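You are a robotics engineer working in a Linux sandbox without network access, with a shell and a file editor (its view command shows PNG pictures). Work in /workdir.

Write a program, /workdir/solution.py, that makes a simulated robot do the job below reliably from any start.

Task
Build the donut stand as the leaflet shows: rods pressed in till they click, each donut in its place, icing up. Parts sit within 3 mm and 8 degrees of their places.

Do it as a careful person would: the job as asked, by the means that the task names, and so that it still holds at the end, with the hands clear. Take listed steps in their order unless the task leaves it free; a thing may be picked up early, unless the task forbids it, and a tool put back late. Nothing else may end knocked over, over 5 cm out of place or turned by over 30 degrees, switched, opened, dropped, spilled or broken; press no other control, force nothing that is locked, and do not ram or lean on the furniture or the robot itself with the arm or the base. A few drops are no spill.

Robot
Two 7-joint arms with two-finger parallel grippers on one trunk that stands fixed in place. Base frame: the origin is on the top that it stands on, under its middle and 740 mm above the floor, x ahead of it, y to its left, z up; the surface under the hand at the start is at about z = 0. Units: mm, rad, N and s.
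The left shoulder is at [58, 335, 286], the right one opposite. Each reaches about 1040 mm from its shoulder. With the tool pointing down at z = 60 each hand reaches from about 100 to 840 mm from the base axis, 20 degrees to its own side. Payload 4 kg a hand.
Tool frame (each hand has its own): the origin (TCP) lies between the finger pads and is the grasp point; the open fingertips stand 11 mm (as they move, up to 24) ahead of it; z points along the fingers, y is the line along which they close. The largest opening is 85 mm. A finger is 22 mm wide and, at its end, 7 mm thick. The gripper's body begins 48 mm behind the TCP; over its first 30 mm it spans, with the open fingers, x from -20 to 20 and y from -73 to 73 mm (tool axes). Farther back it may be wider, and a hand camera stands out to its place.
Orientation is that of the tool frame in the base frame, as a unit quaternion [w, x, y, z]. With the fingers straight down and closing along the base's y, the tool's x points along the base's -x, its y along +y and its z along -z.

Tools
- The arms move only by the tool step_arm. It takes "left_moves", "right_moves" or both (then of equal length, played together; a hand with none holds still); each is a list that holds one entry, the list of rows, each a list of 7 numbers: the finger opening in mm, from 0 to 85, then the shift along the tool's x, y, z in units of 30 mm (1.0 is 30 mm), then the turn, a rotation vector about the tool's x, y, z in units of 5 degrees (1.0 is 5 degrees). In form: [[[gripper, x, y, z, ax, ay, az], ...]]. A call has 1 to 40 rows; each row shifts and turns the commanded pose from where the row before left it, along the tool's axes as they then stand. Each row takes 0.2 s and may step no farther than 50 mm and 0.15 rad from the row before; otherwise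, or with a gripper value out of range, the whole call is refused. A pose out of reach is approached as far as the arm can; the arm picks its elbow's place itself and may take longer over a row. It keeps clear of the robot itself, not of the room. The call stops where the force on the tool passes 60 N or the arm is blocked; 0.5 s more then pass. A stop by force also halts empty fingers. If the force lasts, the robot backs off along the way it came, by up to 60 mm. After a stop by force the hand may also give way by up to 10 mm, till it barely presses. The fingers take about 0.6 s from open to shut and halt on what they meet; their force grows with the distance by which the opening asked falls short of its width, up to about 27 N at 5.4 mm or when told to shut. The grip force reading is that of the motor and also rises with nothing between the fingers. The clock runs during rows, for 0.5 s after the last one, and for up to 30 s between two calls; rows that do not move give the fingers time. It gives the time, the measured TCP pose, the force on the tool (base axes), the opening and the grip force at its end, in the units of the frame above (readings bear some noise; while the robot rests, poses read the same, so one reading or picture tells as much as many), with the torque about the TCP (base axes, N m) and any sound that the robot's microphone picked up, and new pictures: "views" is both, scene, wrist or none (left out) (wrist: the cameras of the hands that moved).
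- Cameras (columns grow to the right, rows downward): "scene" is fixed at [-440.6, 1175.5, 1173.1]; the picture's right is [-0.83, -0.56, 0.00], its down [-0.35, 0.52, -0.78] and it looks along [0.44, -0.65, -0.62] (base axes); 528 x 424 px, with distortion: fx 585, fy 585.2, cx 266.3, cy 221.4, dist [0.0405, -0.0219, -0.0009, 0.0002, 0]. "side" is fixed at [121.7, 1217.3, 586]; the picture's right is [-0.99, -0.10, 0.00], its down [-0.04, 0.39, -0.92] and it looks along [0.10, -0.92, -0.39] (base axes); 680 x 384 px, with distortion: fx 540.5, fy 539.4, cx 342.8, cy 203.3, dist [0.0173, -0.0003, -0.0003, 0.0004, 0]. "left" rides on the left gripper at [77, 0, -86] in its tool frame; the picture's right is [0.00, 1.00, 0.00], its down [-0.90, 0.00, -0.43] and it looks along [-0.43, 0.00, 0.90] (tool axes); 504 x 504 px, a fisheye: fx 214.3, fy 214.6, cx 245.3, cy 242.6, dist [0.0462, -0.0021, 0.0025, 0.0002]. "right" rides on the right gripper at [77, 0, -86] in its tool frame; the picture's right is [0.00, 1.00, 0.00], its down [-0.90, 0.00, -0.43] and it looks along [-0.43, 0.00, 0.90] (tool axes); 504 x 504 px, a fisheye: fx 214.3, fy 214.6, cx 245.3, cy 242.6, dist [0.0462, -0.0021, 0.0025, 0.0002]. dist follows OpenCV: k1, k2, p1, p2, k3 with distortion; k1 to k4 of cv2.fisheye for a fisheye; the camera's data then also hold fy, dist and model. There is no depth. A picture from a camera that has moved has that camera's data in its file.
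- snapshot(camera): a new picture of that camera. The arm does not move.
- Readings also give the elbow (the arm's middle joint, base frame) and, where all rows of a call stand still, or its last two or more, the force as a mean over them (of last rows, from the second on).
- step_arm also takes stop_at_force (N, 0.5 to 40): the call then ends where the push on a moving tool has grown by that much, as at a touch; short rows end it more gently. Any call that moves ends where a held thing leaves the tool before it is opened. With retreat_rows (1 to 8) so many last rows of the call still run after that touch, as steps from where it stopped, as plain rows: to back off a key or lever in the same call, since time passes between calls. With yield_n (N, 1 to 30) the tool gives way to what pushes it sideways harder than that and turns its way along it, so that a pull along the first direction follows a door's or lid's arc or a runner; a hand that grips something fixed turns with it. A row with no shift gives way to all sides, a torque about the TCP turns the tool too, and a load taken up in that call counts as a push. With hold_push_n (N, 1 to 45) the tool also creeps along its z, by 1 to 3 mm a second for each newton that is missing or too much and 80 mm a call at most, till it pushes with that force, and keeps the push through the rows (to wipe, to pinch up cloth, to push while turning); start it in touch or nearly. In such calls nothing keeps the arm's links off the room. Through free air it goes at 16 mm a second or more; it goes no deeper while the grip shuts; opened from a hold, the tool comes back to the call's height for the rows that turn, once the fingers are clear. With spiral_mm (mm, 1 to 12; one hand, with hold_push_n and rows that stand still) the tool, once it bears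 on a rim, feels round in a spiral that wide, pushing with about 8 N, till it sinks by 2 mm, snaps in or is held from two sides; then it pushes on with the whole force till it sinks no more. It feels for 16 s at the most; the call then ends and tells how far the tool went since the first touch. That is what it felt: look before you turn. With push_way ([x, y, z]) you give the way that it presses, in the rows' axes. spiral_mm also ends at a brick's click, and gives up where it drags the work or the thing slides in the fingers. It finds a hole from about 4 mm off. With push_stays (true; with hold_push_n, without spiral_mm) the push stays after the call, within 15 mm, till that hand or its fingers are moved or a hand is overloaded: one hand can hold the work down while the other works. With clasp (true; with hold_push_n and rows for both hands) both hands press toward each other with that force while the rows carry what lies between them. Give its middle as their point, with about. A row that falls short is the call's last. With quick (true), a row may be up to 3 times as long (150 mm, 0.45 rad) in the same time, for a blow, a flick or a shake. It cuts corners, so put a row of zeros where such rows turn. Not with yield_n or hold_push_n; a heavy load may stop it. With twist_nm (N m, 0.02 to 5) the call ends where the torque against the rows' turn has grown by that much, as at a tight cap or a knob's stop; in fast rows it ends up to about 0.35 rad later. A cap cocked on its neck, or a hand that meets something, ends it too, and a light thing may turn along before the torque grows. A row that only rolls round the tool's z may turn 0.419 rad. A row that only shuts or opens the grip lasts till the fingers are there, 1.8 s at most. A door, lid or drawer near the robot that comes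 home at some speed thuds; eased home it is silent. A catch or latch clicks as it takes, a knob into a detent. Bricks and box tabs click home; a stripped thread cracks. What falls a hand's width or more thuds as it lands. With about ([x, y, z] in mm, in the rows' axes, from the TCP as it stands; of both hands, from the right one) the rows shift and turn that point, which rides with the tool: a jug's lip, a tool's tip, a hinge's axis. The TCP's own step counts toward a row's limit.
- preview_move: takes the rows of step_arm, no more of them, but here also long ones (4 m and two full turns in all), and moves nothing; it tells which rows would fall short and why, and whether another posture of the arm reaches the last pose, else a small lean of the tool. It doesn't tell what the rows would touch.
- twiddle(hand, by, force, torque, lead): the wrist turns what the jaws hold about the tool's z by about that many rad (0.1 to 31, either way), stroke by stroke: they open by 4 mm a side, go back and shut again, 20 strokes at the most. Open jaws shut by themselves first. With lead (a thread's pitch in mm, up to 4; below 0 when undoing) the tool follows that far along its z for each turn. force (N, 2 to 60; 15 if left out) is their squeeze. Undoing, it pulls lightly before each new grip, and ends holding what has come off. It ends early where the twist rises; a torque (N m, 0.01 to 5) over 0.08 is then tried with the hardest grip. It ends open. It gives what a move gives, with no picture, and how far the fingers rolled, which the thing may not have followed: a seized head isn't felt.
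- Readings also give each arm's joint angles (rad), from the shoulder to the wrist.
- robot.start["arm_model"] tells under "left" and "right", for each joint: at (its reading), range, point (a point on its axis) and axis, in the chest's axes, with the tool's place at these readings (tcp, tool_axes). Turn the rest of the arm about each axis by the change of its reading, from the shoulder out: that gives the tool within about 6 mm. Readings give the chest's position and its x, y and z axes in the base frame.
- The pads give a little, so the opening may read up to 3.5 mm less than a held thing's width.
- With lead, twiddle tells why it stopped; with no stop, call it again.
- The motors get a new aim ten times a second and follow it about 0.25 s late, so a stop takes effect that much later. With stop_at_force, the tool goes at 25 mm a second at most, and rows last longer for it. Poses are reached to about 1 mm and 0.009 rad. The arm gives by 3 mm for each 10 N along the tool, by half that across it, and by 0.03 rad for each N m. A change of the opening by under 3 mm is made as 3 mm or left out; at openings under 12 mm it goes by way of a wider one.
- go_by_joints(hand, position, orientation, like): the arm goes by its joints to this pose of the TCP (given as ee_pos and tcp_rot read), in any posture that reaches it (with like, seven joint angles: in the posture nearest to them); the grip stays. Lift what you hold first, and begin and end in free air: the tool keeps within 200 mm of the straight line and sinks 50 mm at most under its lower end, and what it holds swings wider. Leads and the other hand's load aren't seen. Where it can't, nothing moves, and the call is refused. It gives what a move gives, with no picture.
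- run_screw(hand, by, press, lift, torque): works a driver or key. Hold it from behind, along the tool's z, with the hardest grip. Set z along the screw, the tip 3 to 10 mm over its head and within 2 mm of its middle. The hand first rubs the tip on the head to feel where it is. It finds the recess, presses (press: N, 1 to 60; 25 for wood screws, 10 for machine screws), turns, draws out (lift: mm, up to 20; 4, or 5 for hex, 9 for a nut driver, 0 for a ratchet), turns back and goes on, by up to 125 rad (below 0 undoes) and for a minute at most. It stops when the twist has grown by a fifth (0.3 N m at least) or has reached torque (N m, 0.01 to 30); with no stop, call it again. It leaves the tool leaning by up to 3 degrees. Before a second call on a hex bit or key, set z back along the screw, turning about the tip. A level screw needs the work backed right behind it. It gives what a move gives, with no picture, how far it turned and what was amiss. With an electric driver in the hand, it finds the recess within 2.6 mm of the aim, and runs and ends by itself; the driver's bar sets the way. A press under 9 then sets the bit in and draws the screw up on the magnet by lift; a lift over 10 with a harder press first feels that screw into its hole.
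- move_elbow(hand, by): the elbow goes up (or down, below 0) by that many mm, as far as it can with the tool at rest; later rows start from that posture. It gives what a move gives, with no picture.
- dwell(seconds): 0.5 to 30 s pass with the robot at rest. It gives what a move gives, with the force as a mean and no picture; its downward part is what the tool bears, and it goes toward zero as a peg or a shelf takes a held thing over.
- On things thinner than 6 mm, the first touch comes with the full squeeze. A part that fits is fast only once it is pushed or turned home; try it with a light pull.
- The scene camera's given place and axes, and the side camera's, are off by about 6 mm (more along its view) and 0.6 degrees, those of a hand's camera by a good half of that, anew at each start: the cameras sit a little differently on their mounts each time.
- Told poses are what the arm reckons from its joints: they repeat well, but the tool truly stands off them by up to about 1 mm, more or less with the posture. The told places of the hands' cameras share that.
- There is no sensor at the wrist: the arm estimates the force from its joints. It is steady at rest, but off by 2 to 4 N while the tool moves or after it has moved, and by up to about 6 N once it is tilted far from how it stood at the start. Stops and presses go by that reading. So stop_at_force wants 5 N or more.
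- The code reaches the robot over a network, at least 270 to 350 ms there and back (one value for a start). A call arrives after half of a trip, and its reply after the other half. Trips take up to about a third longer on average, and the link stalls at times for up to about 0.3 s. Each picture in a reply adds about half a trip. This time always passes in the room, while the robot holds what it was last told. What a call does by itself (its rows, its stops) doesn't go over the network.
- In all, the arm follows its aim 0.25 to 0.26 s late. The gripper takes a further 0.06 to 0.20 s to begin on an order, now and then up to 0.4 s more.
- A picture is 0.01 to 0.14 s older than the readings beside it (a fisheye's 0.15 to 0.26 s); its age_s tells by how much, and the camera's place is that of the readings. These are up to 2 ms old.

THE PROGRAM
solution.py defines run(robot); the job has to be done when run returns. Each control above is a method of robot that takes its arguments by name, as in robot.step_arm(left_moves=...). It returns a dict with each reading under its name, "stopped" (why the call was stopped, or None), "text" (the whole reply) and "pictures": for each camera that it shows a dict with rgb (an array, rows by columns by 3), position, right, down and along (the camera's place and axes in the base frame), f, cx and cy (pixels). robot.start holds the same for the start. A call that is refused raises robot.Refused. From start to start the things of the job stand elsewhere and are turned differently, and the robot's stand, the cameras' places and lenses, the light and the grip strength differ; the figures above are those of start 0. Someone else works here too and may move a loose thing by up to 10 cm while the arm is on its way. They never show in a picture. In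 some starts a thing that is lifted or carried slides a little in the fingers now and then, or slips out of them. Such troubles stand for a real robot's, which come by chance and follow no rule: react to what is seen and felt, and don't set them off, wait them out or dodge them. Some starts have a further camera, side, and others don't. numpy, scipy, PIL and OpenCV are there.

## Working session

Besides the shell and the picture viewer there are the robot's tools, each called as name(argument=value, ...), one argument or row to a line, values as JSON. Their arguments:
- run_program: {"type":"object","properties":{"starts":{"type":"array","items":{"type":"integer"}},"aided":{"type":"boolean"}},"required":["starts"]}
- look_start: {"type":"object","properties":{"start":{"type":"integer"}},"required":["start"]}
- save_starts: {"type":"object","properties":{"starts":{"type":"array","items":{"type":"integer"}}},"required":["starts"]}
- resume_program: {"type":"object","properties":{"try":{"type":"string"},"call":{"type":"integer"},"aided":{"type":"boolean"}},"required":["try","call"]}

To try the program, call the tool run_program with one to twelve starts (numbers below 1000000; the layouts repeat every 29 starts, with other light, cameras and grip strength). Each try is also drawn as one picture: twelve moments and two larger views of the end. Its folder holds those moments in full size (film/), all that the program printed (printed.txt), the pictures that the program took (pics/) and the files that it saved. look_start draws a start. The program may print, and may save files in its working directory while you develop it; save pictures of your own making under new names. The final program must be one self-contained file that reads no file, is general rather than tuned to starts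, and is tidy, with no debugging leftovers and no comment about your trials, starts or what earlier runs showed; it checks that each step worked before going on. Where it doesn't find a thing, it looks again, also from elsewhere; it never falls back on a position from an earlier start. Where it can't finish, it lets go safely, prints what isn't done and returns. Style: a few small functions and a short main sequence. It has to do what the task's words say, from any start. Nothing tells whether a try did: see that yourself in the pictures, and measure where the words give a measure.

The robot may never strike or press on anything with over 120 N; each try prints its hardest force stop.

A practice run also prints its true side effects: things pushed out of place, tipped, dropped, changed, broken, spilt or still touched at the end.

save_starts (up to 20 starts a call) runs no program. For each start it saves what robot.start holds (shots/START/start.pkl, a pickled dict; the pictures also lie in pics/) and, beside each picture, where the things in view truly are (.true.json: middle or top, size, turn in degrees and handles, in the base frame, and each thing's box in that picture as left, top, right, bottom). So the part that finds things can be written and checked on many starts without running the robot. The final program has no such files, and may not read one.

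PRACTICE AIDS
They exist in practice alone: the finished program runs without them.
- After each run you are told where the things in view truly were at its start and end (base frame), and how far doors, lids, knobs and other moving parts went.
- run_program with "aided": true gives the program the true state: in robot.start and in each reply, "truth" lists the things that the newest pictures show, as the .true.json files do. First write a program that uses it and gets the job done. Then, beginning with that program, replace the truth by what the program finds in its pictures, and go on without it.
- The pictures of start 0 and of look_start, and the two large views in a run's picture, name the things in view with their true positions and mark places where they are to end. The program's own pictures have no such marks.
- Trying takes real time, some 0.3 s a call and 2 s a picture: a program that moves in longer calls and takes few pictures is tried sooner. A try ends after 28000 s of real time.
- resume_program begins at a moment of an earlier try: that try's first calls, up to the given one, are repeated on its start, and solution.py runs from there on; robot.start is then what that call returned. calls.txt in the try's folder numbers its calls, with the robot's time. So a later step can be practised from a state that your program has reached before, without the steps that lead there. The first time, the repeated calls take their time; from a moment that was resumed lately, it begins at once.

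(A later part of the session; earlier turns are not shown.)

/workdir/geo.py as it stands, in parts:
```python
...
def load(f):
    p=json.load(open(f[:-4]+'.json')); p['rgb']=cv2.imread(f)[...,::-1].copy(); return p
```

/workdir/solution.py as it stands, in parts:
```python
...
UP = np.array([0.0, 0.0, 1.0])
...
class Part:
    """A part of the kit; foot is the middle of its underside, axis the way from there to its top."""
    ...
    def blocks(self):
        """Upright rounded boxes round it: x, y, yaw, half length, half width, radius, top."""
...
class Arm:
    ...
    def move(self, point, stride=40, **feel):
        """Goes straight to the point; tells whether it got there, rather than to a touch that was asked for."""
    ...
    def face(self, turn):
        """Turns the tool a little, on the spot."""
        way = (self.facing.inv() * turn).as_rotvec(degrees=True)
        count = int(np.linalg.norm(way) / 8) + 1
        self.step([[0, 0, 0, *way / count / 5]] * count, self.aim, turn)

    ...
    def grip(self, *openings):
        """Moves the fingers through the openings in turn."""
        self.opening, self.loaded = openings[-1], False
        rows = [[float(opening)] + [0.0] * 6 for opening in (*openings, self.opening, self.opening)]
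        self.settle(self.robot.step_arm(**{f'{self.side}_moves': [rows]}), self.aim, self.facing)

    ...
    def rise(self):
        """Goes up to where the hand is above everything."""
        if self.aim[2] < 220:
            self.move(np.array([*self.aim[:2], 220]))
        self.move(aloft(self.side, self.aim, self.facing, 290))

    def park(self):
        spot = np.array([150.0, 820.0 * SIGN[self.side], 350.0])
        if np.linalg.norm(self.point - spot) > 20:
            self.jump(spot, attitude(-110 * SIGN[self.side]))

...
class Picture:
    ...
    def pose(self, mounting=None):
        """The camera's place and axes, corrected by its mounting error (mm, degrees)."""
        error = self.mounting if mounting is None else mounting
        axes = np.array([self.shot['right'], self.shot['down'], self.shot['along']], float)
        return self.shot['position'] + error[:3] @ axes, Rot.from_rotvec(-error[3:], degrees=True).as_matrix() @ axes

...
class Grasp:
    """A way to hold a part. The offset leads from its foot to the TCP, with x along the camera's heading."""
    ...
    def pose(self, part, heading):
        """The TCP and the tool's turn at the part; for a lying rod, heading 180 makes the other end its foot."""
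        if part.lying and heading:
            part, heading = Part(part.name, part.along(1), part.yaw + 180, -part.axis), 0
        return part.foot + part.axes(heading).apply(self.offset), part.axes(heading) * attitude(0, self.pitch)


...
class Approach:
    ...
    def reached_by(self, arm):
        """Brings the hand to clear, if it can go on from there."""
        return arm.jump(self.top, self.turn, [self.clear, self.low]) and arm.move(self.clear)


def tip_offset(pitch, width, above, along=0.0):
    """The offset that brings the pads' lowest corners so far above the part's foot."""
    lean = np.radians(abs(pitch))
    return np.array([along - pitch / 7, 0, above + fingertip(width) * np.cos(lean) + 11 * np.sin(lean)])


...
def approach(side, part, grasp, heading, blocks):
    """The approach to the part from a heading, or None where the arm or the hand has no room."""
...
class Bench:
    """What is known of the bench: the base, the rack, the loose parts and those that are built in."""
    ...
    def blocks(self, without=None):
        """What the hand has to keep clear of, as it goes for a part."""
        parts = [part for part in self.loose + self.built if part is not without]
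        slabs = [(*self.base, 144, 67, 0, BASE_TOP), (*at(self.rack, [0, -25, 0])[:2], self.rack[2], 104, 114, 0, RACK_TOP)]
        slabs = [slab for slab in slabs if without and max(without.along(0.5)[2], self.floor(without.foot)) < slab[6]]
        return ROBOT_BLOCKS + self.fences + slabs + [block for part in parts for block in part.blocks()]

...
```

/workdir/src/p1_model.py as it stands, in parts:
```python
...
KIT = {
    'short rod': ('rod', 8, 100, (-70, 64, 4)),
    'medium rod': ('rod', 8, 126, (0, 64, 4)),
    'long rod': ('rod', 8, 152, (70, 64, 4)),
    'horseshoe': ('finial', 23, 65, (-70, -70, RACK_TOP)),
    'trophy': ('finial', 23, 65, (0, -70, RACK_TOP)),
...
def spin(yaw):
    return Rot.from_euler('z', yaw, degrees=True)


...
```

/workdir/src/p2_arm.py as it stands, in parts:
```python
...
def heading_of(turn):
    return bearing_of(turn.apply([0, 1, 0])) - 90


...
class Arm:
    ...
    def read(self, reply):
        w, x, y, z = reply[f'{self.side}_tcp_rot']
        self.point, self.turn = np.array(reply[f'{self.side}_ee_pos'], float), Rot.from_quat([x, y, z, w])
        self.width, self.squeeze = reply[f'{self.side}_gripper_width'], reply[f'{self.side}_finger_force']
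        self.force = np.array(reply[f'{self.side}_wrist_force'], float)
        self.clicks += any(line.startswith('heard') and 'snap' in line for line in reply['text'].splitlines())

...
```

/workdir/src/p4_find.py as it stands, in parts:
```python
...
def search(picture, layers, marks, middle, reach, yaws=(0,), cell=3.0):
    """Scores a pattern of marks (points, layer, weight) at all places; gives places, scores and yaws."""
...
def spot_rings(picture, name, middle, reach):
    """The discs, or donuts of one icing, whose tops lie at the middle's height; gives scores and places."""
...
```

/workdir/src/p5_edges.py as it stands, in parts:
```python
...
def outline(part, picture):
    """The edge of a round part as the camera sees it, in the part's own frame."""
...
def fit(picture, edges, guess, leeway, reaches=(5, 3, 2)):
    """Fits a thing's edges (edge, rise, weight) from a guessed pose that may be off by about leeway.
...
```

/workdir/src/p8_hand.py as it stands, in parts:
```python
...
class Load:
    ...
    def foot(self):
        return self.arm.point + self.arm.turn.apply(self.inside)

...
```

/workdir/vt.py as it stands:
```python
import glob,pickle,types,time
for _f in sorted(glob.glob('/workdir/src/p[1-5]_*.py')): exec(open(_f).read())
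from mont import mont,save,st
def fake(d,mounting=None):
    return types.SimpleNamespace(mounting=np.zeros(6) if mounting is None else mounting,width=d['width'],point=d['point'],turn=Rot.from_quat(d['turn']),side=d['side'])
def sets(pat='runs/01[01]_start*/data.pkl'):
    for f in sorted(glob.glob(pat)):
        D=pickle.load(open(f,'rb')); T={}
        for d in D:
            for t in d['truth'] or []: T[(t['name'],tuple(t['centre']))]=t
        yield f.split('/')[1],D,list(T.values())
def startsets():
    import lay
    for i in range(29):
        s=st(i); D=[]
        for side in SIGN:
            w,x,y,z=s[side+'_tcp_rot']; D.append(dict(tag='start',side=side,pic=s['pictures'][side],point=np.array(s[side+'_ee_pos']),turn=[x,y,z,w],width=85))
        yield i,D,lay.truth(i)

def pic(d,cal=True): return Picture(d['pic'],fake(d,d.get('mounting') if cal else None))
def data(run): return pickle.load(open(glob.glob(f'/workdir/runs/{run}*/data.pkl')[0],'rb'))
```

View /workdir/runs/028_start13/film.png

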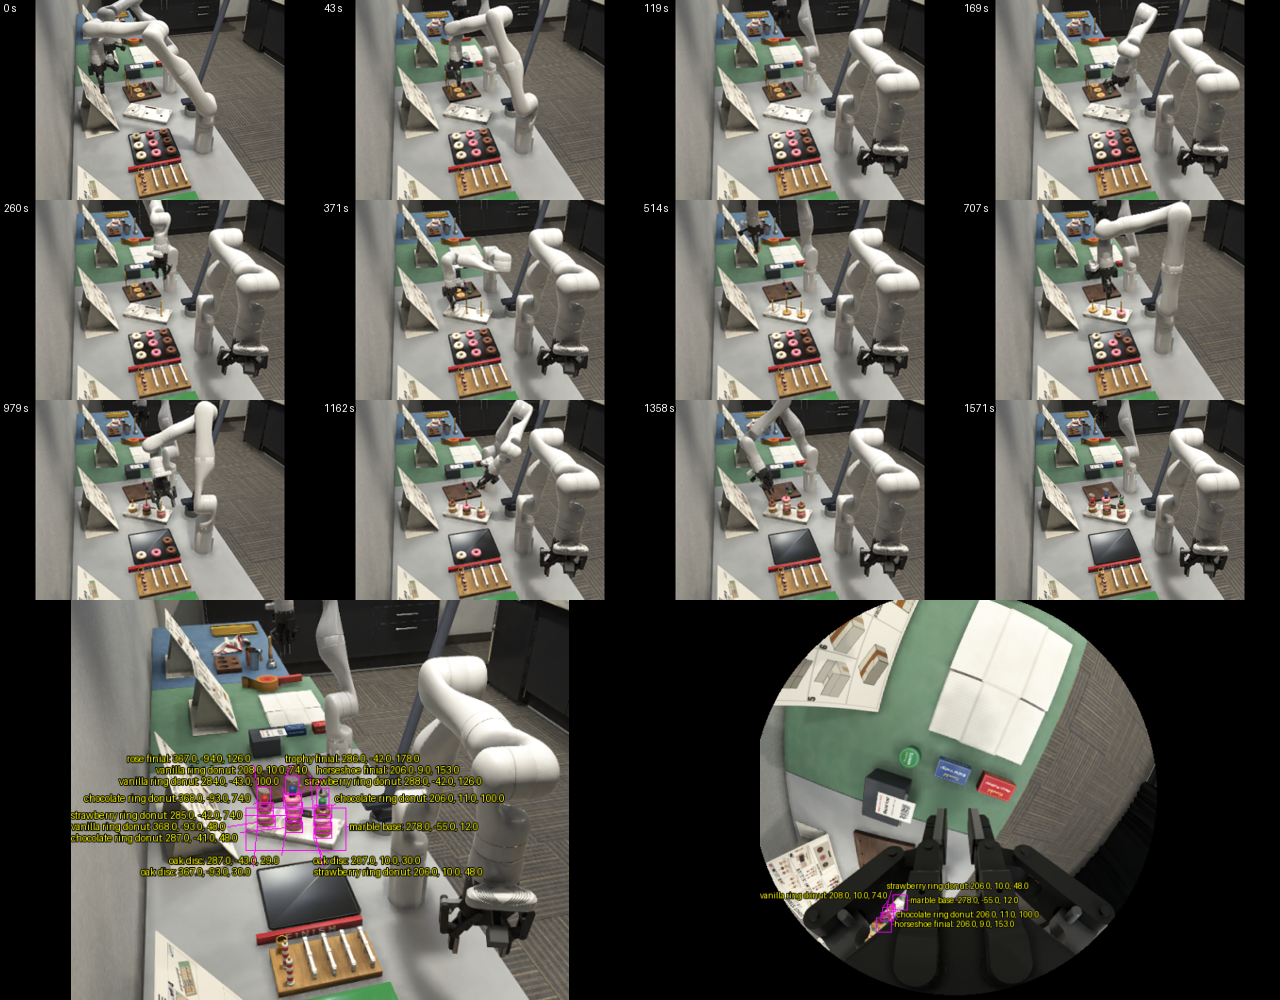

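```bash
cd /workdir && cat > dg3.py <<'P'
import sys,glob,re,pickle,numpy as np
from scipy.spatial.transform import Rotation as Rot
def hd(q):
    x,y,_=Rot.from_quat(q).apply([0,1,0]); return np.degrees(np.arctan2(-x,y))
R=[]
for f in sorted(glob.glob('/workdir/runs/02[038]*/log.txt')):
    L=open(f).read().split('\n'); D=pickle.load(open(f.replace('log.txt','data.pkl'),'rb')); tk=None
    for i,l in enumerate(L):
        if ' take ' in l: tk=l.split()[3:8]
        if ' grip ' in l and tk and tk[0] in('strawberry','vanilla','chocolate'):
            n=int(l.split()[0][1:]); k=max(k for k,d in enumerate(D) if d['n']<=n); d=D[k]
            t=min([t for t in d['truth'] if 'donut' in t['name']],key=lambda t:np.linalg.norm(t['centre'][:2]-d['point'][:2]))
            j=i-1
            while 'picture' not in L[j]: j-=1
            ev=any('left the' in x for x in L[j:i+2]); seq=np.array([[float(v) for v in re.search(r' w (\S+) (\S+)',x).groups()] for x in L[i-1:i+4] if ' w ' in x])
            c=Rot.from_euler('z',-hd(d['turn']),degrees=True).apply(t['centre']-d['point'])
            R.append((int(f.split('/')[3][:3]),hd(d['turn'])-t['yaw'],ev,*np.median(seq,0),float(tk[2]),tk[1]=='left',c[0],c[1]))
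R=np.array(R,float)
for b in (20,23,28):
    S=R[R[:,0]==b]; print(b,len(S),'events',S[:,2].sum(),{p:(int((S[:,5]==p).sum()),int(S[S[:,5]==p,2].sum())) for p in set(S[:,5])},'left',S[S[:,6]==1,2].mean().round(2),'right',S[S[:,6]==0,2].mean().round(2))
S=R[R[:,0]>20]
for m in (2,4,6,8,10,12,14,16,20,24):
    z=np.exp(1j*np.radians(S[:,1])*m); e=S[:,2]-S[:,2].mean(); ok=(S[:,2]==0)&(S[:,4]>1); w=S[ok,3]+S[ok,4]/0.8; w-=w.mean()
    print(m,'event corr %.2f'%(abs((z*e).mean())/e.std()*1.41),'width amp %.2f'%(2*abs((z[ok]*w).mean())))
print('|y|',abs(S[S[:,2]==1,8]).mean(),abs(S[S[:,2]==0,8]).mean())
S=R[R[:,0]==20]; print([(round(a,1),round(b,1),int(e)) for a,b,e in S[:,[3,4,2]]])
P
python3 dg3.py
```

```text
20 48 events 18.0 {np.float64(-36.0): (47, 18), np.float64(-28.0): (1, 0)} left 0.42 right 0.34
23 78 events 21.0 {np.float64(-36.0): (73, 19), np.float64(-28.0): (5, 2)} left 0.3 right 0.25
28 21 events 12.0 {np.float64(-36.0): (19, 11), np.float64(-28.0): (2, 1)} left 0.73 right 0.4
2 event corr 0.08 width amp 0.30
4 event corr 0.36 width amp 0.11
6 event corr 0.09 width amp 0.06
8 event corr 0.10 width amp 0.33
10 event corr 0.15 width amp 0.86
12 event corr 0.04 width amp 0.25
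14 event corr 0.02 width amp 0.31
16 event corr 0.07 width amp 0.38
20 event corr 0.14 width amp 0.14
24 event corr 0.28 width amp 0.17
|y| 0.7411329736296997 0.6089768063692801
[(np.float64(49.1), np.float64(1.4), 1), (np.float64(49.1), np.float64(1.0), 0), (np.float64(50.9), np.float64(0.6), 1), (np.float64(49.1), np.float64(1.7), 1), (np.float64(49.4), np.float64(1.2), 0), (np.float64(49.1), np.float64(1.8), 0), (np.float64(49.6), np.float64(1.0), 0), (np.float64(48.1), np.float64(2.2), 0), (np.float64(49.1), np.float64(0.7), 0), (np.float64(49.1), np.float64(1.0), 1), (np.float64(49.6), np.float64(0.8), 1), (np.float64(49.2), np.float64(1.6), 0), (np.float64(49.6), np.float64(1.6), 0), (np.float64(48.0), np.float64(1.9), 1), (np.float64(49.2), np.float64(0.1), 0), (np.float64(49.6), np.float64(0.8), 1), (np.float64(49.6), np.float64(0.9), 1), (np.float64(49.2), np.float64(0.1), 1), (np.float64(49.6), np.float64(1.2), 0), (np.float64(49.6), np.float64(1.2), 1), (np.float64(49.1), np.float64(1.4), 0), (np.float64(49.7), np.float64(1.0), 0), (np.float64(49.1), np.float64(1.8), 1), (np.float64(49.7), np.float64(1.6), 0), (np.float64(49.1), np.float64(2.0), 1), (np.float64(49.7), np.float64(1.8), 0), (np.float64(49.1), np.float64(0.0), 1), (np.float64(49.4), np.float64(0.8), 1), (np.float64(49.1), np.float64(1.4), 0), (np.float64(49.7), np.float64(1.8), 0), (np.float64(49.7), np.float64(1.0), 1), (np.float64(49.1), np.float64(1.8), 0), (np.float64(50.1), np.float64(1.6), 0), (np.float64(49.7), np.float64(1.2), 0), (np.float64(49.1), np.float64(1.7), 0), (np.float64(49.1), np.float64(1.6), 0), (np.float64(49.7), np.float64(1.8), 0), (np.float64(49.7), np.float64(2.2), 1), (np.float64(49.7), np.float64(1.6), 0), (np.float64(49.2), np.float64(1.0), 1), (np.float64(49.9), np.float64(1.6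), 0), (np.float64(49.2), np.float64(1.4), 0), (np.float64(49.7), np.float64(1.5), 0), (np.float64(49.7), np.float64(1.1), 1), (np.float64(49.7), np.float64(1.0), 0), (np.float64(65.7), np.float64(0.4), 0), (np.float64(49.7), np.float64(1.8), 0), (np.float64(49.7), np.float64(1.4), 0)]
```

```bash
cd /workdir && cat src/p[0-9]*.py > solution.py && cat >> solution.py <<'P'
def note(*a): pass
def run(robot):
    b=Bench(robot); T=[t for t in robot.start['truth'] if 'donut' in t['name']]; rng=np.random.default_rng(1)
    b.base=np.array([900.,0,0]); b.rack=np.array([900.,0,0])
    b.loose=[Part(t['name'].split()[0],np.array([*t['centre'][:2],5.0])) for t in T]
    V={'chocolate':[[55],[49]],'strawberry':[[56,53,50,47]],'vanilla':[[58,55,52,49]]}; n=collections.Counter()
    b.arms['right'].rise(); b.arms['right'].park(); arm=b.arms['left']; arm.rise(); out=open('exp.txt','w')
    for part in b.loose:
        p,ab=((-36,5),(-36,2),(0,2))[n[part.name]]; n[part.name]+=1
        g=Grasp(p,tip_offset(p,54,ab),54,13); B=b.blocks(part)
        W={h:approach('left',part,g,h,B) for h in range(0,360,9)}
        h0=min(W,key=lambda h:sum(W[(h+d)%360].cost if W[(h+d)%360] else 99 for d in range(-18,19,9)))
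        way=W[h0]
        if not way: continue
        arm.grip(67)
        if not way.reached_by(arm): continue
        arm.move(way.low+40*UP); arm.move(way.low,10)
        for d in (0,9,18,-9,-18,0,13,-5,5,-13,18,-18,9,-9):
            low,turn=g.pose(part,h0+d); arm.opening=67; arm.face(turn); arm.move(low+[*rng.uniform(-1,1,2),0],10)
            s=f'{part.name[0]} {p} {ab} '; v=V[part.name]
            for rows in [r+[r[-1]]*2 for r in v]+[[v[-1][-1]]]*2:
                r=robot.step_arm(left_moves=[[[o,0,0,0,0,0,0] for o in rows]])
                if rows[0]!=55: s+=f"{r['left_gripper_width']}/{r['left_finger_force']}"+('! ' if r['stopped'] else ' ')
                if r['stopped']: arm.read(r); arm.aim,arm.facing=arm.point,arm.turn
            print(s,file=out,flush=True)
            arm.grip(67)
        arm.move(way.clear); arm.move(way.top)
P
cat > ex2.py <<'P'
import sys,glob,collections,numpy as np
G=collections.defaultdict(list); S=collections.defaultdict(list)
for f in sorted(glob.glob(f'/workdir/runs/{sys.argv[1]}*/exp.txt')):
    for l in open(f):
        a=l.split(); G[' '.join(a[:3])].append(a[3:]); S[f.split('/')[3]+' '+a[0]].append(a[3:])
F=lambda x:float(x.strip('!').split('/')[1]); W=lambda x:float(x.split('/')[0])
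for T in (G,S):
  for k,R in sorted(T.items()):
    print(k,len(R),'!',sum(any('!' in x for x in r) for r in R),'spikes',sum(max(map(F,r))>5 for r in R),'endF',np.percentile([F(r[-1]) for r in R],[0,10,50,90]).round(1),''.join('!' if any('!' in x for x in r) else '.' for r in R) if T is S else '')
P
```

```text
(no output)
```

run_program(
  starts=[11,13,15,16],
  aided=true,
)

```text
start 11: the program ran to its end; ended at 1114 s after 767 calls; force stops 0; side effects: none; picture: runs/029_start11/film.png
truly, at the start (base frame, mm): marble base middle [237.0, -30.0, 12.0], turned 34.0 degrees; oak disc middle [292.0, -250.0, 26.0], turned -101.0 degrees; strawberry ring donut middle [270.0, 352.0, 18.0], turned -121.0 degrees; vanilla ring donut middle [349.0, 363.0, 18.0], turned -74.0 degrees; chocolate ring donut middle [192.0, 342.0, 18.0], turned -27.0 degrees; horseshoe finial middle [222.0, -242.0, 52.0], turned -101.0 degrees; oak disc middle [278.0, -324.0, 26.0], turned -101.0 degrees; chocolate ring donut middle [203.0, 264.0, 18.0], turned 161.0 degrees; strawberry ring donut middle [281.0, 274.0, 18.0], turned -152.0 degrees; vanilla ring donut middle [359.0, 285.0, 18.0], turned -105.0 degrees; strawberry ring donut middle [291.0, 196.0, 18.0], turned -58.0 degrees; trophy finial middle [209.0, -311.0, 51.0], turned -101.0 degrees; oak disc middle [264.0, -398.0, 26.0], turned -101.0 degrees; vanilla ring donut middle [370.0, 206.0, 18.0], turned 130.0 degrees; chocolate ring donut middle [213.0, 185.0, 18.0], turned 177.0 degrees; rose finial middle [196.0, -380.0, 51.0], turned -101.0 degrees
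truly, at the end (base frame, mm): marble base middle [237.0, -30.0, 12.0], turned 34.0 degrees; oak disc middle [292.0, -250.0, 26.0], turned -101.0 degrees; strawberry ring donut middle [268.0, 349.0, 18.0], turned -131.0 degrees; vanilla ring donut middle [347.0, 358.0, 18.0], turned -72.0 degrees; chocolate ring donut middle [189.0, 339.0, 18.0], turned -23.0 degrees; horseshoe finial middle [222.0, -242.0, 52.0], turned -101.0 degrees; oak disc middle [278.0, -324.0, 26.0], turned -101.0 degrees; chocolate ring donut middle [200.0, 263.0, 18.0], turned 163.0 degrees; strawberry ring donut middle [281.0, 279.0, 18.0], turned -155.0 degrees; vanilla ring donut middle [358.0, 290.0, 18.0], turned -105.0 degrees; strawberry ring donut middle [290.0, 196.0, 18.0], turned -58.0 degrees; trophy finial middle [209.0, -311.0, 51.0], turned -101.0 degrees; oak disc middle [264.0, -398.0, 26.0], turned -101.0 degrees; vanilla ring donut middle [370.0, 205.0, 18.0], turned 126.0 degrees; chocolate ring donut middle [213.0, 185.0, 18.0], turned 177.0 degrees; rose finial middle [196.0, -380.0, 51.0], turned -101.0 degrees

start 13: the program ran to its end; ended at 1126 s after 767 calls; force stops 0; side effects: ds strawberry2 broken; picture: runs/029_start13/film.png
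truly, at the start (base frame, mm): marble base middle [278.0, -55.0, 12.0], turned -33.0 degrees; oak disc middle [285.0, -263.0, 26.0], turned -83.0 degrees; strawberry ring donut middle [311.0, 320.0, 18.0], turned -129.0 degrees; vanilla ring donut middle [390.0, 319.0, 18.0], turned -82.0 degrees; chocolate ring donut middle [232.0, 320.0, 18.0], turned -35.0 degrees; horseshoe finial middle [216.0, -276.0, 52.0], turned -83.0 degrees; oak disc middle [293.0, -337.0, 26.0], turned -83.0 degrees; chocolate ring donut middle [232.0, 241.0, 18.0], turned 153.0 degrees; strawberry ring donut middle [311.0, 241.0, 18.0], turned -160.0 degrees; vanilla ring donut middle [390.0, 240.0, 18.0], turned -113.0 degrees; strawberry ring donut middle [310.0, 162.0, 18.0], turned -66.0 degrees; trophy finial middle [224.0, -345.0, 51.0], turned -83.0 degrees; oak disc middle [302.0, -412.0, 26.0], turned -83.0 degrees; vanilla ring donut middle [389.0, 161.0, 18.0], turned 122.0 degrees; chocolate ring donut middle [231.0, 162.0, 18.0], turned 169.0 degrees; rose finial middle [232.0, -415.0, 51.0], turned -83.0 degrees
truly, at the end (base frame, mm): marble base middle [278.0, -55.0, 12.0], turned -33.0 degrees; oak disc middle [285.0, -263.0, 26.0], turned -83.0 degrees; strawberry ring donut middle [309.0, 318.0, 18.0], turned -130.0 degrees; vanilla ring donut middle [391.0, 323.0, 18.0], turned -82.0 degrees; chocolate ring donut middle [230.0, 318.0, 18.0], turned -38.0 degrees; horseshoe finial middle [216.0, -276.0, 52.0], turned -83.0 degrees; oak disc middle [293.0, -337.0, 26.0], turned -83.0 degrees; chocolate ring donut middle [232.0, 247.0, 18.0], turned 150.0 degrees; strawberry ring donut middle [311.0, 246.0, 18.0], turned -165.0 degrees; vanilla ring donut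 middle [391.0, 243.0, 18.0], turned -117.0 degrees; strawberry ring donut middle [310.0, 162.0, 18.0], turned -64.0 degrees; trophy finial middle [224.0, -345.0, 51.0], turned -83.0 degrees; oak disc middle [302.0, -412.0, 26.0], turned -83.0 degrees; vanilla ring donut middle [388.0, 161.0, 18.0], turned 125.0 degrees; chocolate ring donut middle [231.0, 162.0, 18.0], turned 169.0 degrees; rose finial middle [232.0, -415.0, 51.0], turned -83.0 degrees

start 15: the program ran to its end; ended at 1261 s after 873 calls; force stops 0; side effects: none; picture: runs/029_start15/film.png
truly, at the start (base frame, mm): marble base middle [354.0, -359.0, 12.0], turned -88.0 degrees; oak disc middle [278.0, -616.0, 26.0], turned -104.0 degrees; strawberry ring donut middle [299.0, 23.0, 18.0], turned -128.0 degrees; vanilla ring donut middle [378.0, 25.0, 18.0], turned -81.0 degrees; chocolate ring donut middle [221.0, 22.0, 18.0], turned -34.0 degrees; horseshoe finial middle [209.0, -603.0, 52.0], turned -104.0 degrees; oak disc middle [260.0, -688.0, 26.0], turned -104.0 degrees; chocolate ring donut middle [222.0, -57.0, 18.0], turned 154.0 degrees; strawberry ring donut middle [301.0, -56.0, 18.0], turned -159.0 degrees; vanilla ring donut middle [380.0, -54.0, 18.0], turned -112.0 degrees; strawberry ring donut middle [303.0, -135.0, 18.0], turned -65.0 degrees; trophy finial middle [192.0, -671.0, 51.0], turned -104.0 degrees; oak disc middle [241.0, -761.0, 26.0], turned -104.0 degrees; vanilla ring donut middle [382.0, -133.0, 18.0], turned 123.0 degrees; chocolate ring donut middle [224.0, -136.0, 18.0], turned 170.0 degrees; rose finial middle [174.0, -739.0, 51.0], turned -104.0 degrees
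truly, at the end (base frame, mm): marble base middle [354.0, -359.0, 12.0], turned -88.0 degrees; oak disc middle [278.0, -616.0, 26.0], turned -104.0 degrees; strawberry ring donut middle [298.0, 22.0, 18.0], turned -126.0 degrees; vanilla ring donut middle [382.0, 28.0, 18.0], turned -77.0 degrees; chocolate ring donut middle [219.0, 22.0, 18.0], turned -36.0 degrees; horseshoe finial middle [209.0, -603.0, 52.0], turned -104.0 degrees; oak disc middle [260.0, -688.0, 26.0], turned -104.0 degrees; chocolate ring donut middle [219.0, -57.0, 18.0], turned 158.0 degrees; strawberry ring donut middle [297.0, -56.0, 18.0], turned -157.0 degrees; vanilla ring donut middle [377.0, -57.0, 18.0], turned -116.0 degrees; strawberry ring donut middle [302.0, -136.0, 18.0], turned -63.0 degrees; trophy finial middle [192.0, -671.0, 51.0], turned -104.0 degrees; oak disc middle [241.0, -761.0, 26.0], turned -104.0 degrees; vanilla ring donut middle [382.0, -134.0, 18.0], turned 121.0 degrees; chocolate ring donut middle [224.0, -136.0, 18.0], turned 173.0 degrees; rose finial middle [174.0, -739.0, 51.0], turned -104.0 degrees

start 16: the program ran to its end; ended at 1149 s after 767 calls; force stops 0; side effects: none; picture: runs/029_start16/film.png
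truly, at the start (base frame, mm): marble base middle [247.0, 30.0, 12.0], turned 165.0 degrees; oak disc middle [297.0, -200.0, 26.0], turned -76.0 degrees; strawberry ring donut middle [282.0, 387.0, 18.0], turned -124.0 degrees; vanilla ring donut middle [361.0, 394.0, 18.0], turned -77.0 degrees; chocolate ring donut middle [203.0, 380.0, 18.0], turned -30.0 degrees; horseshoe finial middle [230.0, -222.0, 52.0], turned -76.0 degrees; oak disc middle [315.0, -273.0, 26.0], turned -76.0 degrees; chocolate ring donut middle [210.0, 302.0, 18.0], turned 158.0 degrees; strawberry ring donut middle [289.0, 308.0, 18.0], turned -155.0 degrees; vanilla ring donut middle [367.0, 315.0, 18.0], turned -108.0 degrees; strawberry ring donut middle [295.0, 230.0, 18.0], turned -61.0 degrees; trophy finial middle [247.0, -289.0, 51.0], turned -76.0 degrees; oak disc middle [333.0, -345.0, 26.0], turned -76.0 degrees; vanilla ring donut middle [374.0, 236.0, 18.0], turned 127.0 degrees; chocolate ring donut middle [217.0, 223.0, 18.0], turned 174.0 degrees; rose finial middle [264.0, -358.0, 51.0], turned -76.0 degrees
truly, at the end (base frame, mm): marble base middle [247.0, 30.0, 12.0], turned 165.0 degrees; oak disc middle [297.0, -200.0, 26.0], turned -76.0 degrees; strawberry ring donut middle [280.0, 381.0, 18.0], turned -127.0 degrees; vanilla ring donut middle [358.0, 390.0, 18.0], turned -76.0 degrees; chocolate ring donut middle [202.0, 377.0, 18.0], turned -35.0 degrees; horseshoe finial middle [230.0, -222.0, 52.0], turned -76.0 degrees; oak disc middle [315.0, -273.0, 26.0], turned -76.0 degrees; chocolate ring donut middle [206.0, 300.0, 18.0], turned 156.0 degrees; strawberry ring donut middle [288.0, 314.0, 18.0], turned -160.0 degrees; vanilla ring donut middle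 [366.0, 318.0, 18.0], turned -111.0 degrees; strawberry ring donut middle [293.0, 230.0, 18.0], turned -63.0 degrees; trophy finial middle [247.0, -289.0, 51.0], turned -76.0 degrees; oak disc middle [333.0, -345.0, 26.0], turned -76.0 degrees; vanilla ring donut middle [374.0, 235.0, 18.0], turned 126.0 degrees; chocolate ring donut middle [216.0, 223.0, 18.0], turned 174.0 degrees; rose finial middle [264.0, -358.0, 51.0], turned -76.0 degrees
```

```bash
cd /workdir && python3 ex2.py 029
```

```text
c -36 2 56 ! 21 spikes 1 endF [0.5 0.7 1.3 2.4] 
c -36 5 56 ! 21 spikes 3 endF [0.3 0.8 1.5 2.2] 
c 0 2 14 ! 7 spikes 0 endF [0.3 0.6 1.2 1.9] 
s -36 2 56 ! 18 spikes 2 endF [0.2 1.1 2.2 3.2] 
s -36 5 56 ! 16 spikes 4 endF [0.6 1.  2.3 3.6] 
s 0 2 56 ! 28 spikes 7 endF [0.1 0.6 2.  3.4] 
v -36 2 56 ! 21 spikes 1 endF [0.3 0.8 1.4 3. ] 
v -36 5 56 ! 22 spikes 1 endF [0.5 0.8 1.5 2.8] 
v 0 2 56 ! 18 spikes 1 endF [0.2 0.7 1.2 2.8] 
029_start11 c 28 ! 11 spikes 2 endF [0.4 0.9 1.4 2.1] .!.!!...!!..!.!...!!.!.!....
029_start11 s 42 ! 22 spikes 9 endF [0.2 0.9 2.5 3.5] !.!!.....!!!.!.....!!!.!!!..!!!...!.!!!!.!
029_start11 v 42 ! 27 spikes 2 endF [0.2 0.9 1.3 3. ] !.!.!!!!.!!..!!!!.!.!!.!!.!.!!!..!!.!.!.!!
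029_start13 c 28 ! 10 spikes 0 endF [0.5 0.8 1.6 2.8] !.!....!..!.......!!.!.!!..!
029_start13 s 42 ! 14 spikes 0 endF [0.1 0.7 2.  3.6] ..!..!......!..!..!!...!....!.!.!..!.!.!!.
029_start13 v 42 ! 7 spikes 0 endF [0.5 0.9 1.9 3.1] ............!....!.....!.!...!!......!....
029_start15 c 42 ! 17 spikes 0 endF [0.3 0.6 1.2 1.7] ....!!.!..!!!.!.!.!.......!..!.!!.!.!..!.!
029_start15 s 42 ! 0 spikes 0 endF [1.1 1.5 2.2 2.7] ..........................................
029_start15 v 42 ! 4 spikes 1 endF [0.2 0.7 1.4 1.9] ............!........!..........!.!.......
029_start16 c 28 ! 11 spikes 2 endF [0.5 1.  1.4 2.1] !.!.!!.....!...!.!!!.!!.....
029_start16 s 42 ! 26 spikes 4 endF [0.2 1.1 1.8 3.3] !..!!..!.!!...!!..!.!!.!!!...!!!!!!.!!!!!!
029_start16 v 42 ! 23 spikes 0 endF [0.3 0.7 1.2 2.9] !..!!.!!!!!!!!!...!!!!.!!!.......!!..!...!
```

```bash
cd /workdir; cat > t17.py <<'P'
from vt import *
exec(open('src/p6_plan.py').read())
E=[]
for f in sorted(glob.glob('runs/02[038]*/data.pkl')):
    D=pickle.load(open(f,'rb'))
    for k,d in enumerate(D):
        if not d['step'] or KIT[d['step'][0]][0] not in('donut','disc') or not 40<d['width']<57 or not 130<d['point'][2]<260: continue
        name=d['step'][0]; R=Rot.from_quat(d['turn']); h=heading_of(R); p=round(-np.degrees(np.arccos(min(1,-R.apply(UP)[2]))))
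        T=[t for t in d['truth'] if name in t['name'] and np.linalg.norm(t['centre']-d['point'])<45]
        w=KIT[name][1]; foot=d['point']-spin(h).apply(tip_offset(p,w,2 if name=='disc' else 5)); P=pic(d); part=Part(name,foot)
        found=spot_rings(P,name,foot+UP*min(part.height,21),10)
        if not T: print(f[5:17],k,name,'absent',[round(s,2) for s,_ in found]); continue
        true=np.array(T[0]['centre'])-part.height/2*UP
        if not found: print(f[5:17],k,name,'MISSED',(true-foot).round(1)); continue
        g=Part(name,np.array([*found[0][1][:2],foot[2]]))
        r=[]
        for lz in (0.3,4):
            pose,share=fit(P,[(outline(g,P),None,1)],[*g.foot[:2],0,g.foot[2]],[2,2,0.01,lz],(4,2)); r+=[*spin(-h).apply(pose[[0,1,3]]-true),share]
        E.append((name=='disc',p,found[0][0],*spin(-h).apply(foot-true),*spin(-h).apply(g.foot-true)[:2],*r))
E=np.array(E); np.set_printoptions(suppress=True,linewidth=200,precision=2)
print('disc pitch score | nominal xyz | spot xy | fit xyz share | fitz xyz share')
for disc in (0,1):
    S=E[E[:,0]==disc]; print(len(S))
    for q in (0,5,50,95,100): print(q,np.percentile(S,q,axis=0)[1:])
print(E[(np.hypot(E[:,3],E[:,4])>3)|(abs(E[:,5])>3)|(np.hypot(E[:,8],E[:,9])>2)])
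P
python3 t17.py
```

```text
020_start1/d 37 chocolate MISSED [ 0.4 -1.4 -0.8]
020_start2/d 47 vanilla absent []
020_start2/d 56 chocolate absent []
020_start3/d 28 disc MISSED [ 0.  -0.   1.1]
020_start3/d 52 chocolate absent []
020_start3/d 55 vanilla absent []
020_start3/d 58 strawberry absent []
020_start4/d 22 disc MISSED [ 0.1 -0.  -0.3]
020_start4/d 52 vanilla MISSED [-2.  -0.5 -0.4]
020_start4/d 63 strawberry MISSED [-0.2 -1.6 -3.4]
020_start5/d 28 disc MISSED [ 0.3 -0.2 -1.3]
023_start15/ 41 disc MISSED [ 0.4  0.4 -0.3]
028_start11/ 50 vanilla MISSED [ 1.2 -1.2  0.9]
disc pitch score | nominal xyz | spot xy | fit xyz share | fitz xyz share
125
0 [-36.     0.33  -1.46  -1.2   -8.93  -3.19  -2.96  -3.06  -2.74  -7.69   0.13  -2.21  -2.86  -7.45   0.19]
5 [-36.     0.44  -0.53  -0.61  -0.74  -2.1   -1.27  -1.49  -1.7   -2.19   0.26  -1.7   -1.68  -3.64   0.26]
50 [-36.     0.65   0.73   0.06   0.56  -0.45   0.34   0.05   0.07   0.33   0.5    0.01   0.17   0.01   0.5 ]
95 [-29.6    0.75   2.53   0.72   2.36   0.98   1.86   1.38   2.09   2.42   0.72   1.45   2.14   3.13   0.75]
100 [-28.     0.79   4.63   1.13  13.36   1.82   2.9    3.26   3.17  13.37   0.88   3.3    2.48  13.36   0.91]
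44
0 [-36.     0.39  -1.81  -1.16  -0.99  -2.12  -2.71  -0.61  -0.91  -1.3    0.83  -0.59  -0.92  -1.32   0.83]
5 [-36.     0.58  -1.18  -0.61  -0.53  -1.44  -1.56  -0.41  -0.61  -1.     0.86  -0.41  -0.62  -1.05   0.88]
50 [-36.     0.71   0.63   0.09   0.37   0.06  -0.07   0.45  -0.    -0.27   0.95   0.45  -0.02  -0.35   0.95]
95 [-28.     0.8    1.89   0.58   1.15   1.46   0.57   1.33   0.85   0.24   1.     1.32   0.85   0.23   1.  ]
100 [-28.     0.83   2.48   0.66   1.31   2.28   1.81   1.4    1.14   0.61   1.     1.41   1.14   0.51   1.  ]
[[  0.   -36.     0.63  -1.1   -0.29   5.96  -1.4    1.18  -0.47   1.11   1.02   0.6   -0.56   1.03   0.41   0.57]
 [  0.   -28.     0.68   0.22  -0.18  -0.03  -2.12   1.7   -0.5    2.59  -0.16   0.72  -0.45   2.48  -0.7    0.75]
 [  0.   -36.     0.35   0.86  -0.13   0.46  -2.3   -2.96  -0.96  -2.25   0.47   0.38  -0.6   -1.51  -0.58   0.44]
 [  0.   -36.     0.52   0.15  -0.04   0.06  -3.19   0.24  -2.41  -0.12   0.07   0.15  -2.21  -1.08   3.18   0.19]
 [  0.   -36.     0.62   0.19   0.38   0.86  -3.08  -0.39  -3.06  -1.38   0.85   0.22  -1.83  -0.91  -3.66   0.35]
 [  0.   -36.     0.72   0.14   0.18   1.56  -1.66  -0.93  -1.49  -2.74   1.52   0.32  -1.58  -2.86   1.72   0.35]
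 [  0.   -36.     0.61   3.51  -0.11   1.06  -0.66  -0.89   0.01  -0.79  -0.74   0.61   0.01  -0.72  -1.     0.52]
 [  0.   -36.     0.67   1.26   0.4    0.46  -0.04   2.08   0.65   1.92   0.44   0.5    0.14   1.15  -1.25   0.48]
 [  0.   -36.     0.57   1.44   0.32   0.76  -0.64   0.77   1.13   1.78  -1.94   0.25   0.61   1.86  -3.22   0.34]
 [  0.   -36.     0.37   0.09   0.07   4.46   0.12   2.19   0.59   2.22   1.96   0.42   0.84   1.52  -0.56   0.58]
 [  0.   -36.     0.68   0.13  -0.29   1.26  -0.71   0.95  -0.8    2.44   1.25   0.68  -0.81   2.45   1.32   0.71]
 [  0.   -28.     0.71   2.04  -0.23  -8.93   1.67   1.22   3.26   0.26  -7.69   0.55   3.3    0.36  -7.45   0.58]
 [  0.   -36.     0.49   0.95  -0.34   0.36   0.95  -0.34   1.3   -1.83   0.35   0.3    1.38  -1.91   0.66   0.3 ]
 [  0.   -36.     0.64   2.99   0.21  -0.14   0.27   1.47   0.87   0.05  -0.19   0.61   0.65  -0.54  -1.64   0.58]
 [  0.   -36.     0.42   2.69   0.01   5.06  -0.04   1.27  -0.17   2.39   4.95   0.45  -0.27   2.27   4.06   0.48]
 [  0.   -36.     0.65  -1.46   0.7    0.76  -0.87   2.08  -0.04   2.09   0.66   0.38  -0.36   1.85  -1.14   0.47]
 [  0.   -36.     0.64  -0.44   0.16   0.26  -1.79  -0.49  -1.78  -1.73   0.19   0.13  -1.78  -1.05  -0.81   0.23]
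 [  0.   -28.     0.53   0.33  -0.88   1.17  -2.34   1.15  -1.18   2.13  -2.96   0.26  -0.84   2.15  -3.59   0.29]
 [  0.   -36.     0.7   -0.15   0.14   1.16  -1.44   0.92  -1.49   1.87   1.16   0.16  -1.76   1.13  -3.76   0.19]
 [  0.   -36.     0.75  -0.75   0.45   0.36  -1.24   1.87  -0.26   2.1    2.29   0.53  -0.23   2.1    2.69   0.53]
 [  0.   -36.     0.52   0.7    0.27  13.36  -2.61  -0.27  -2.15   0.07  13.37   0.26  -2.14   0.08  13.36   0.26]
 [  0.   -36.     0.62   1.57   0.12   0.56  -1.09   1.5   -1.01   3.17   0.54   0.39  -1.37   1.98  -2.82   0.47]
 [  0.   -28.     0.63   4.63  -0.23   0.77  -0.06   0.47   0.33   0.36   0.72   0.37   0.17   0.29  -0.13   0.33]
 [  0.   -36.     0.54  -1.23  -0.95   1.06  -1.23  -0.95  -1.39  -2.36   1.15   0.31  -1.73  -2.83   3.26   0.41]]
```

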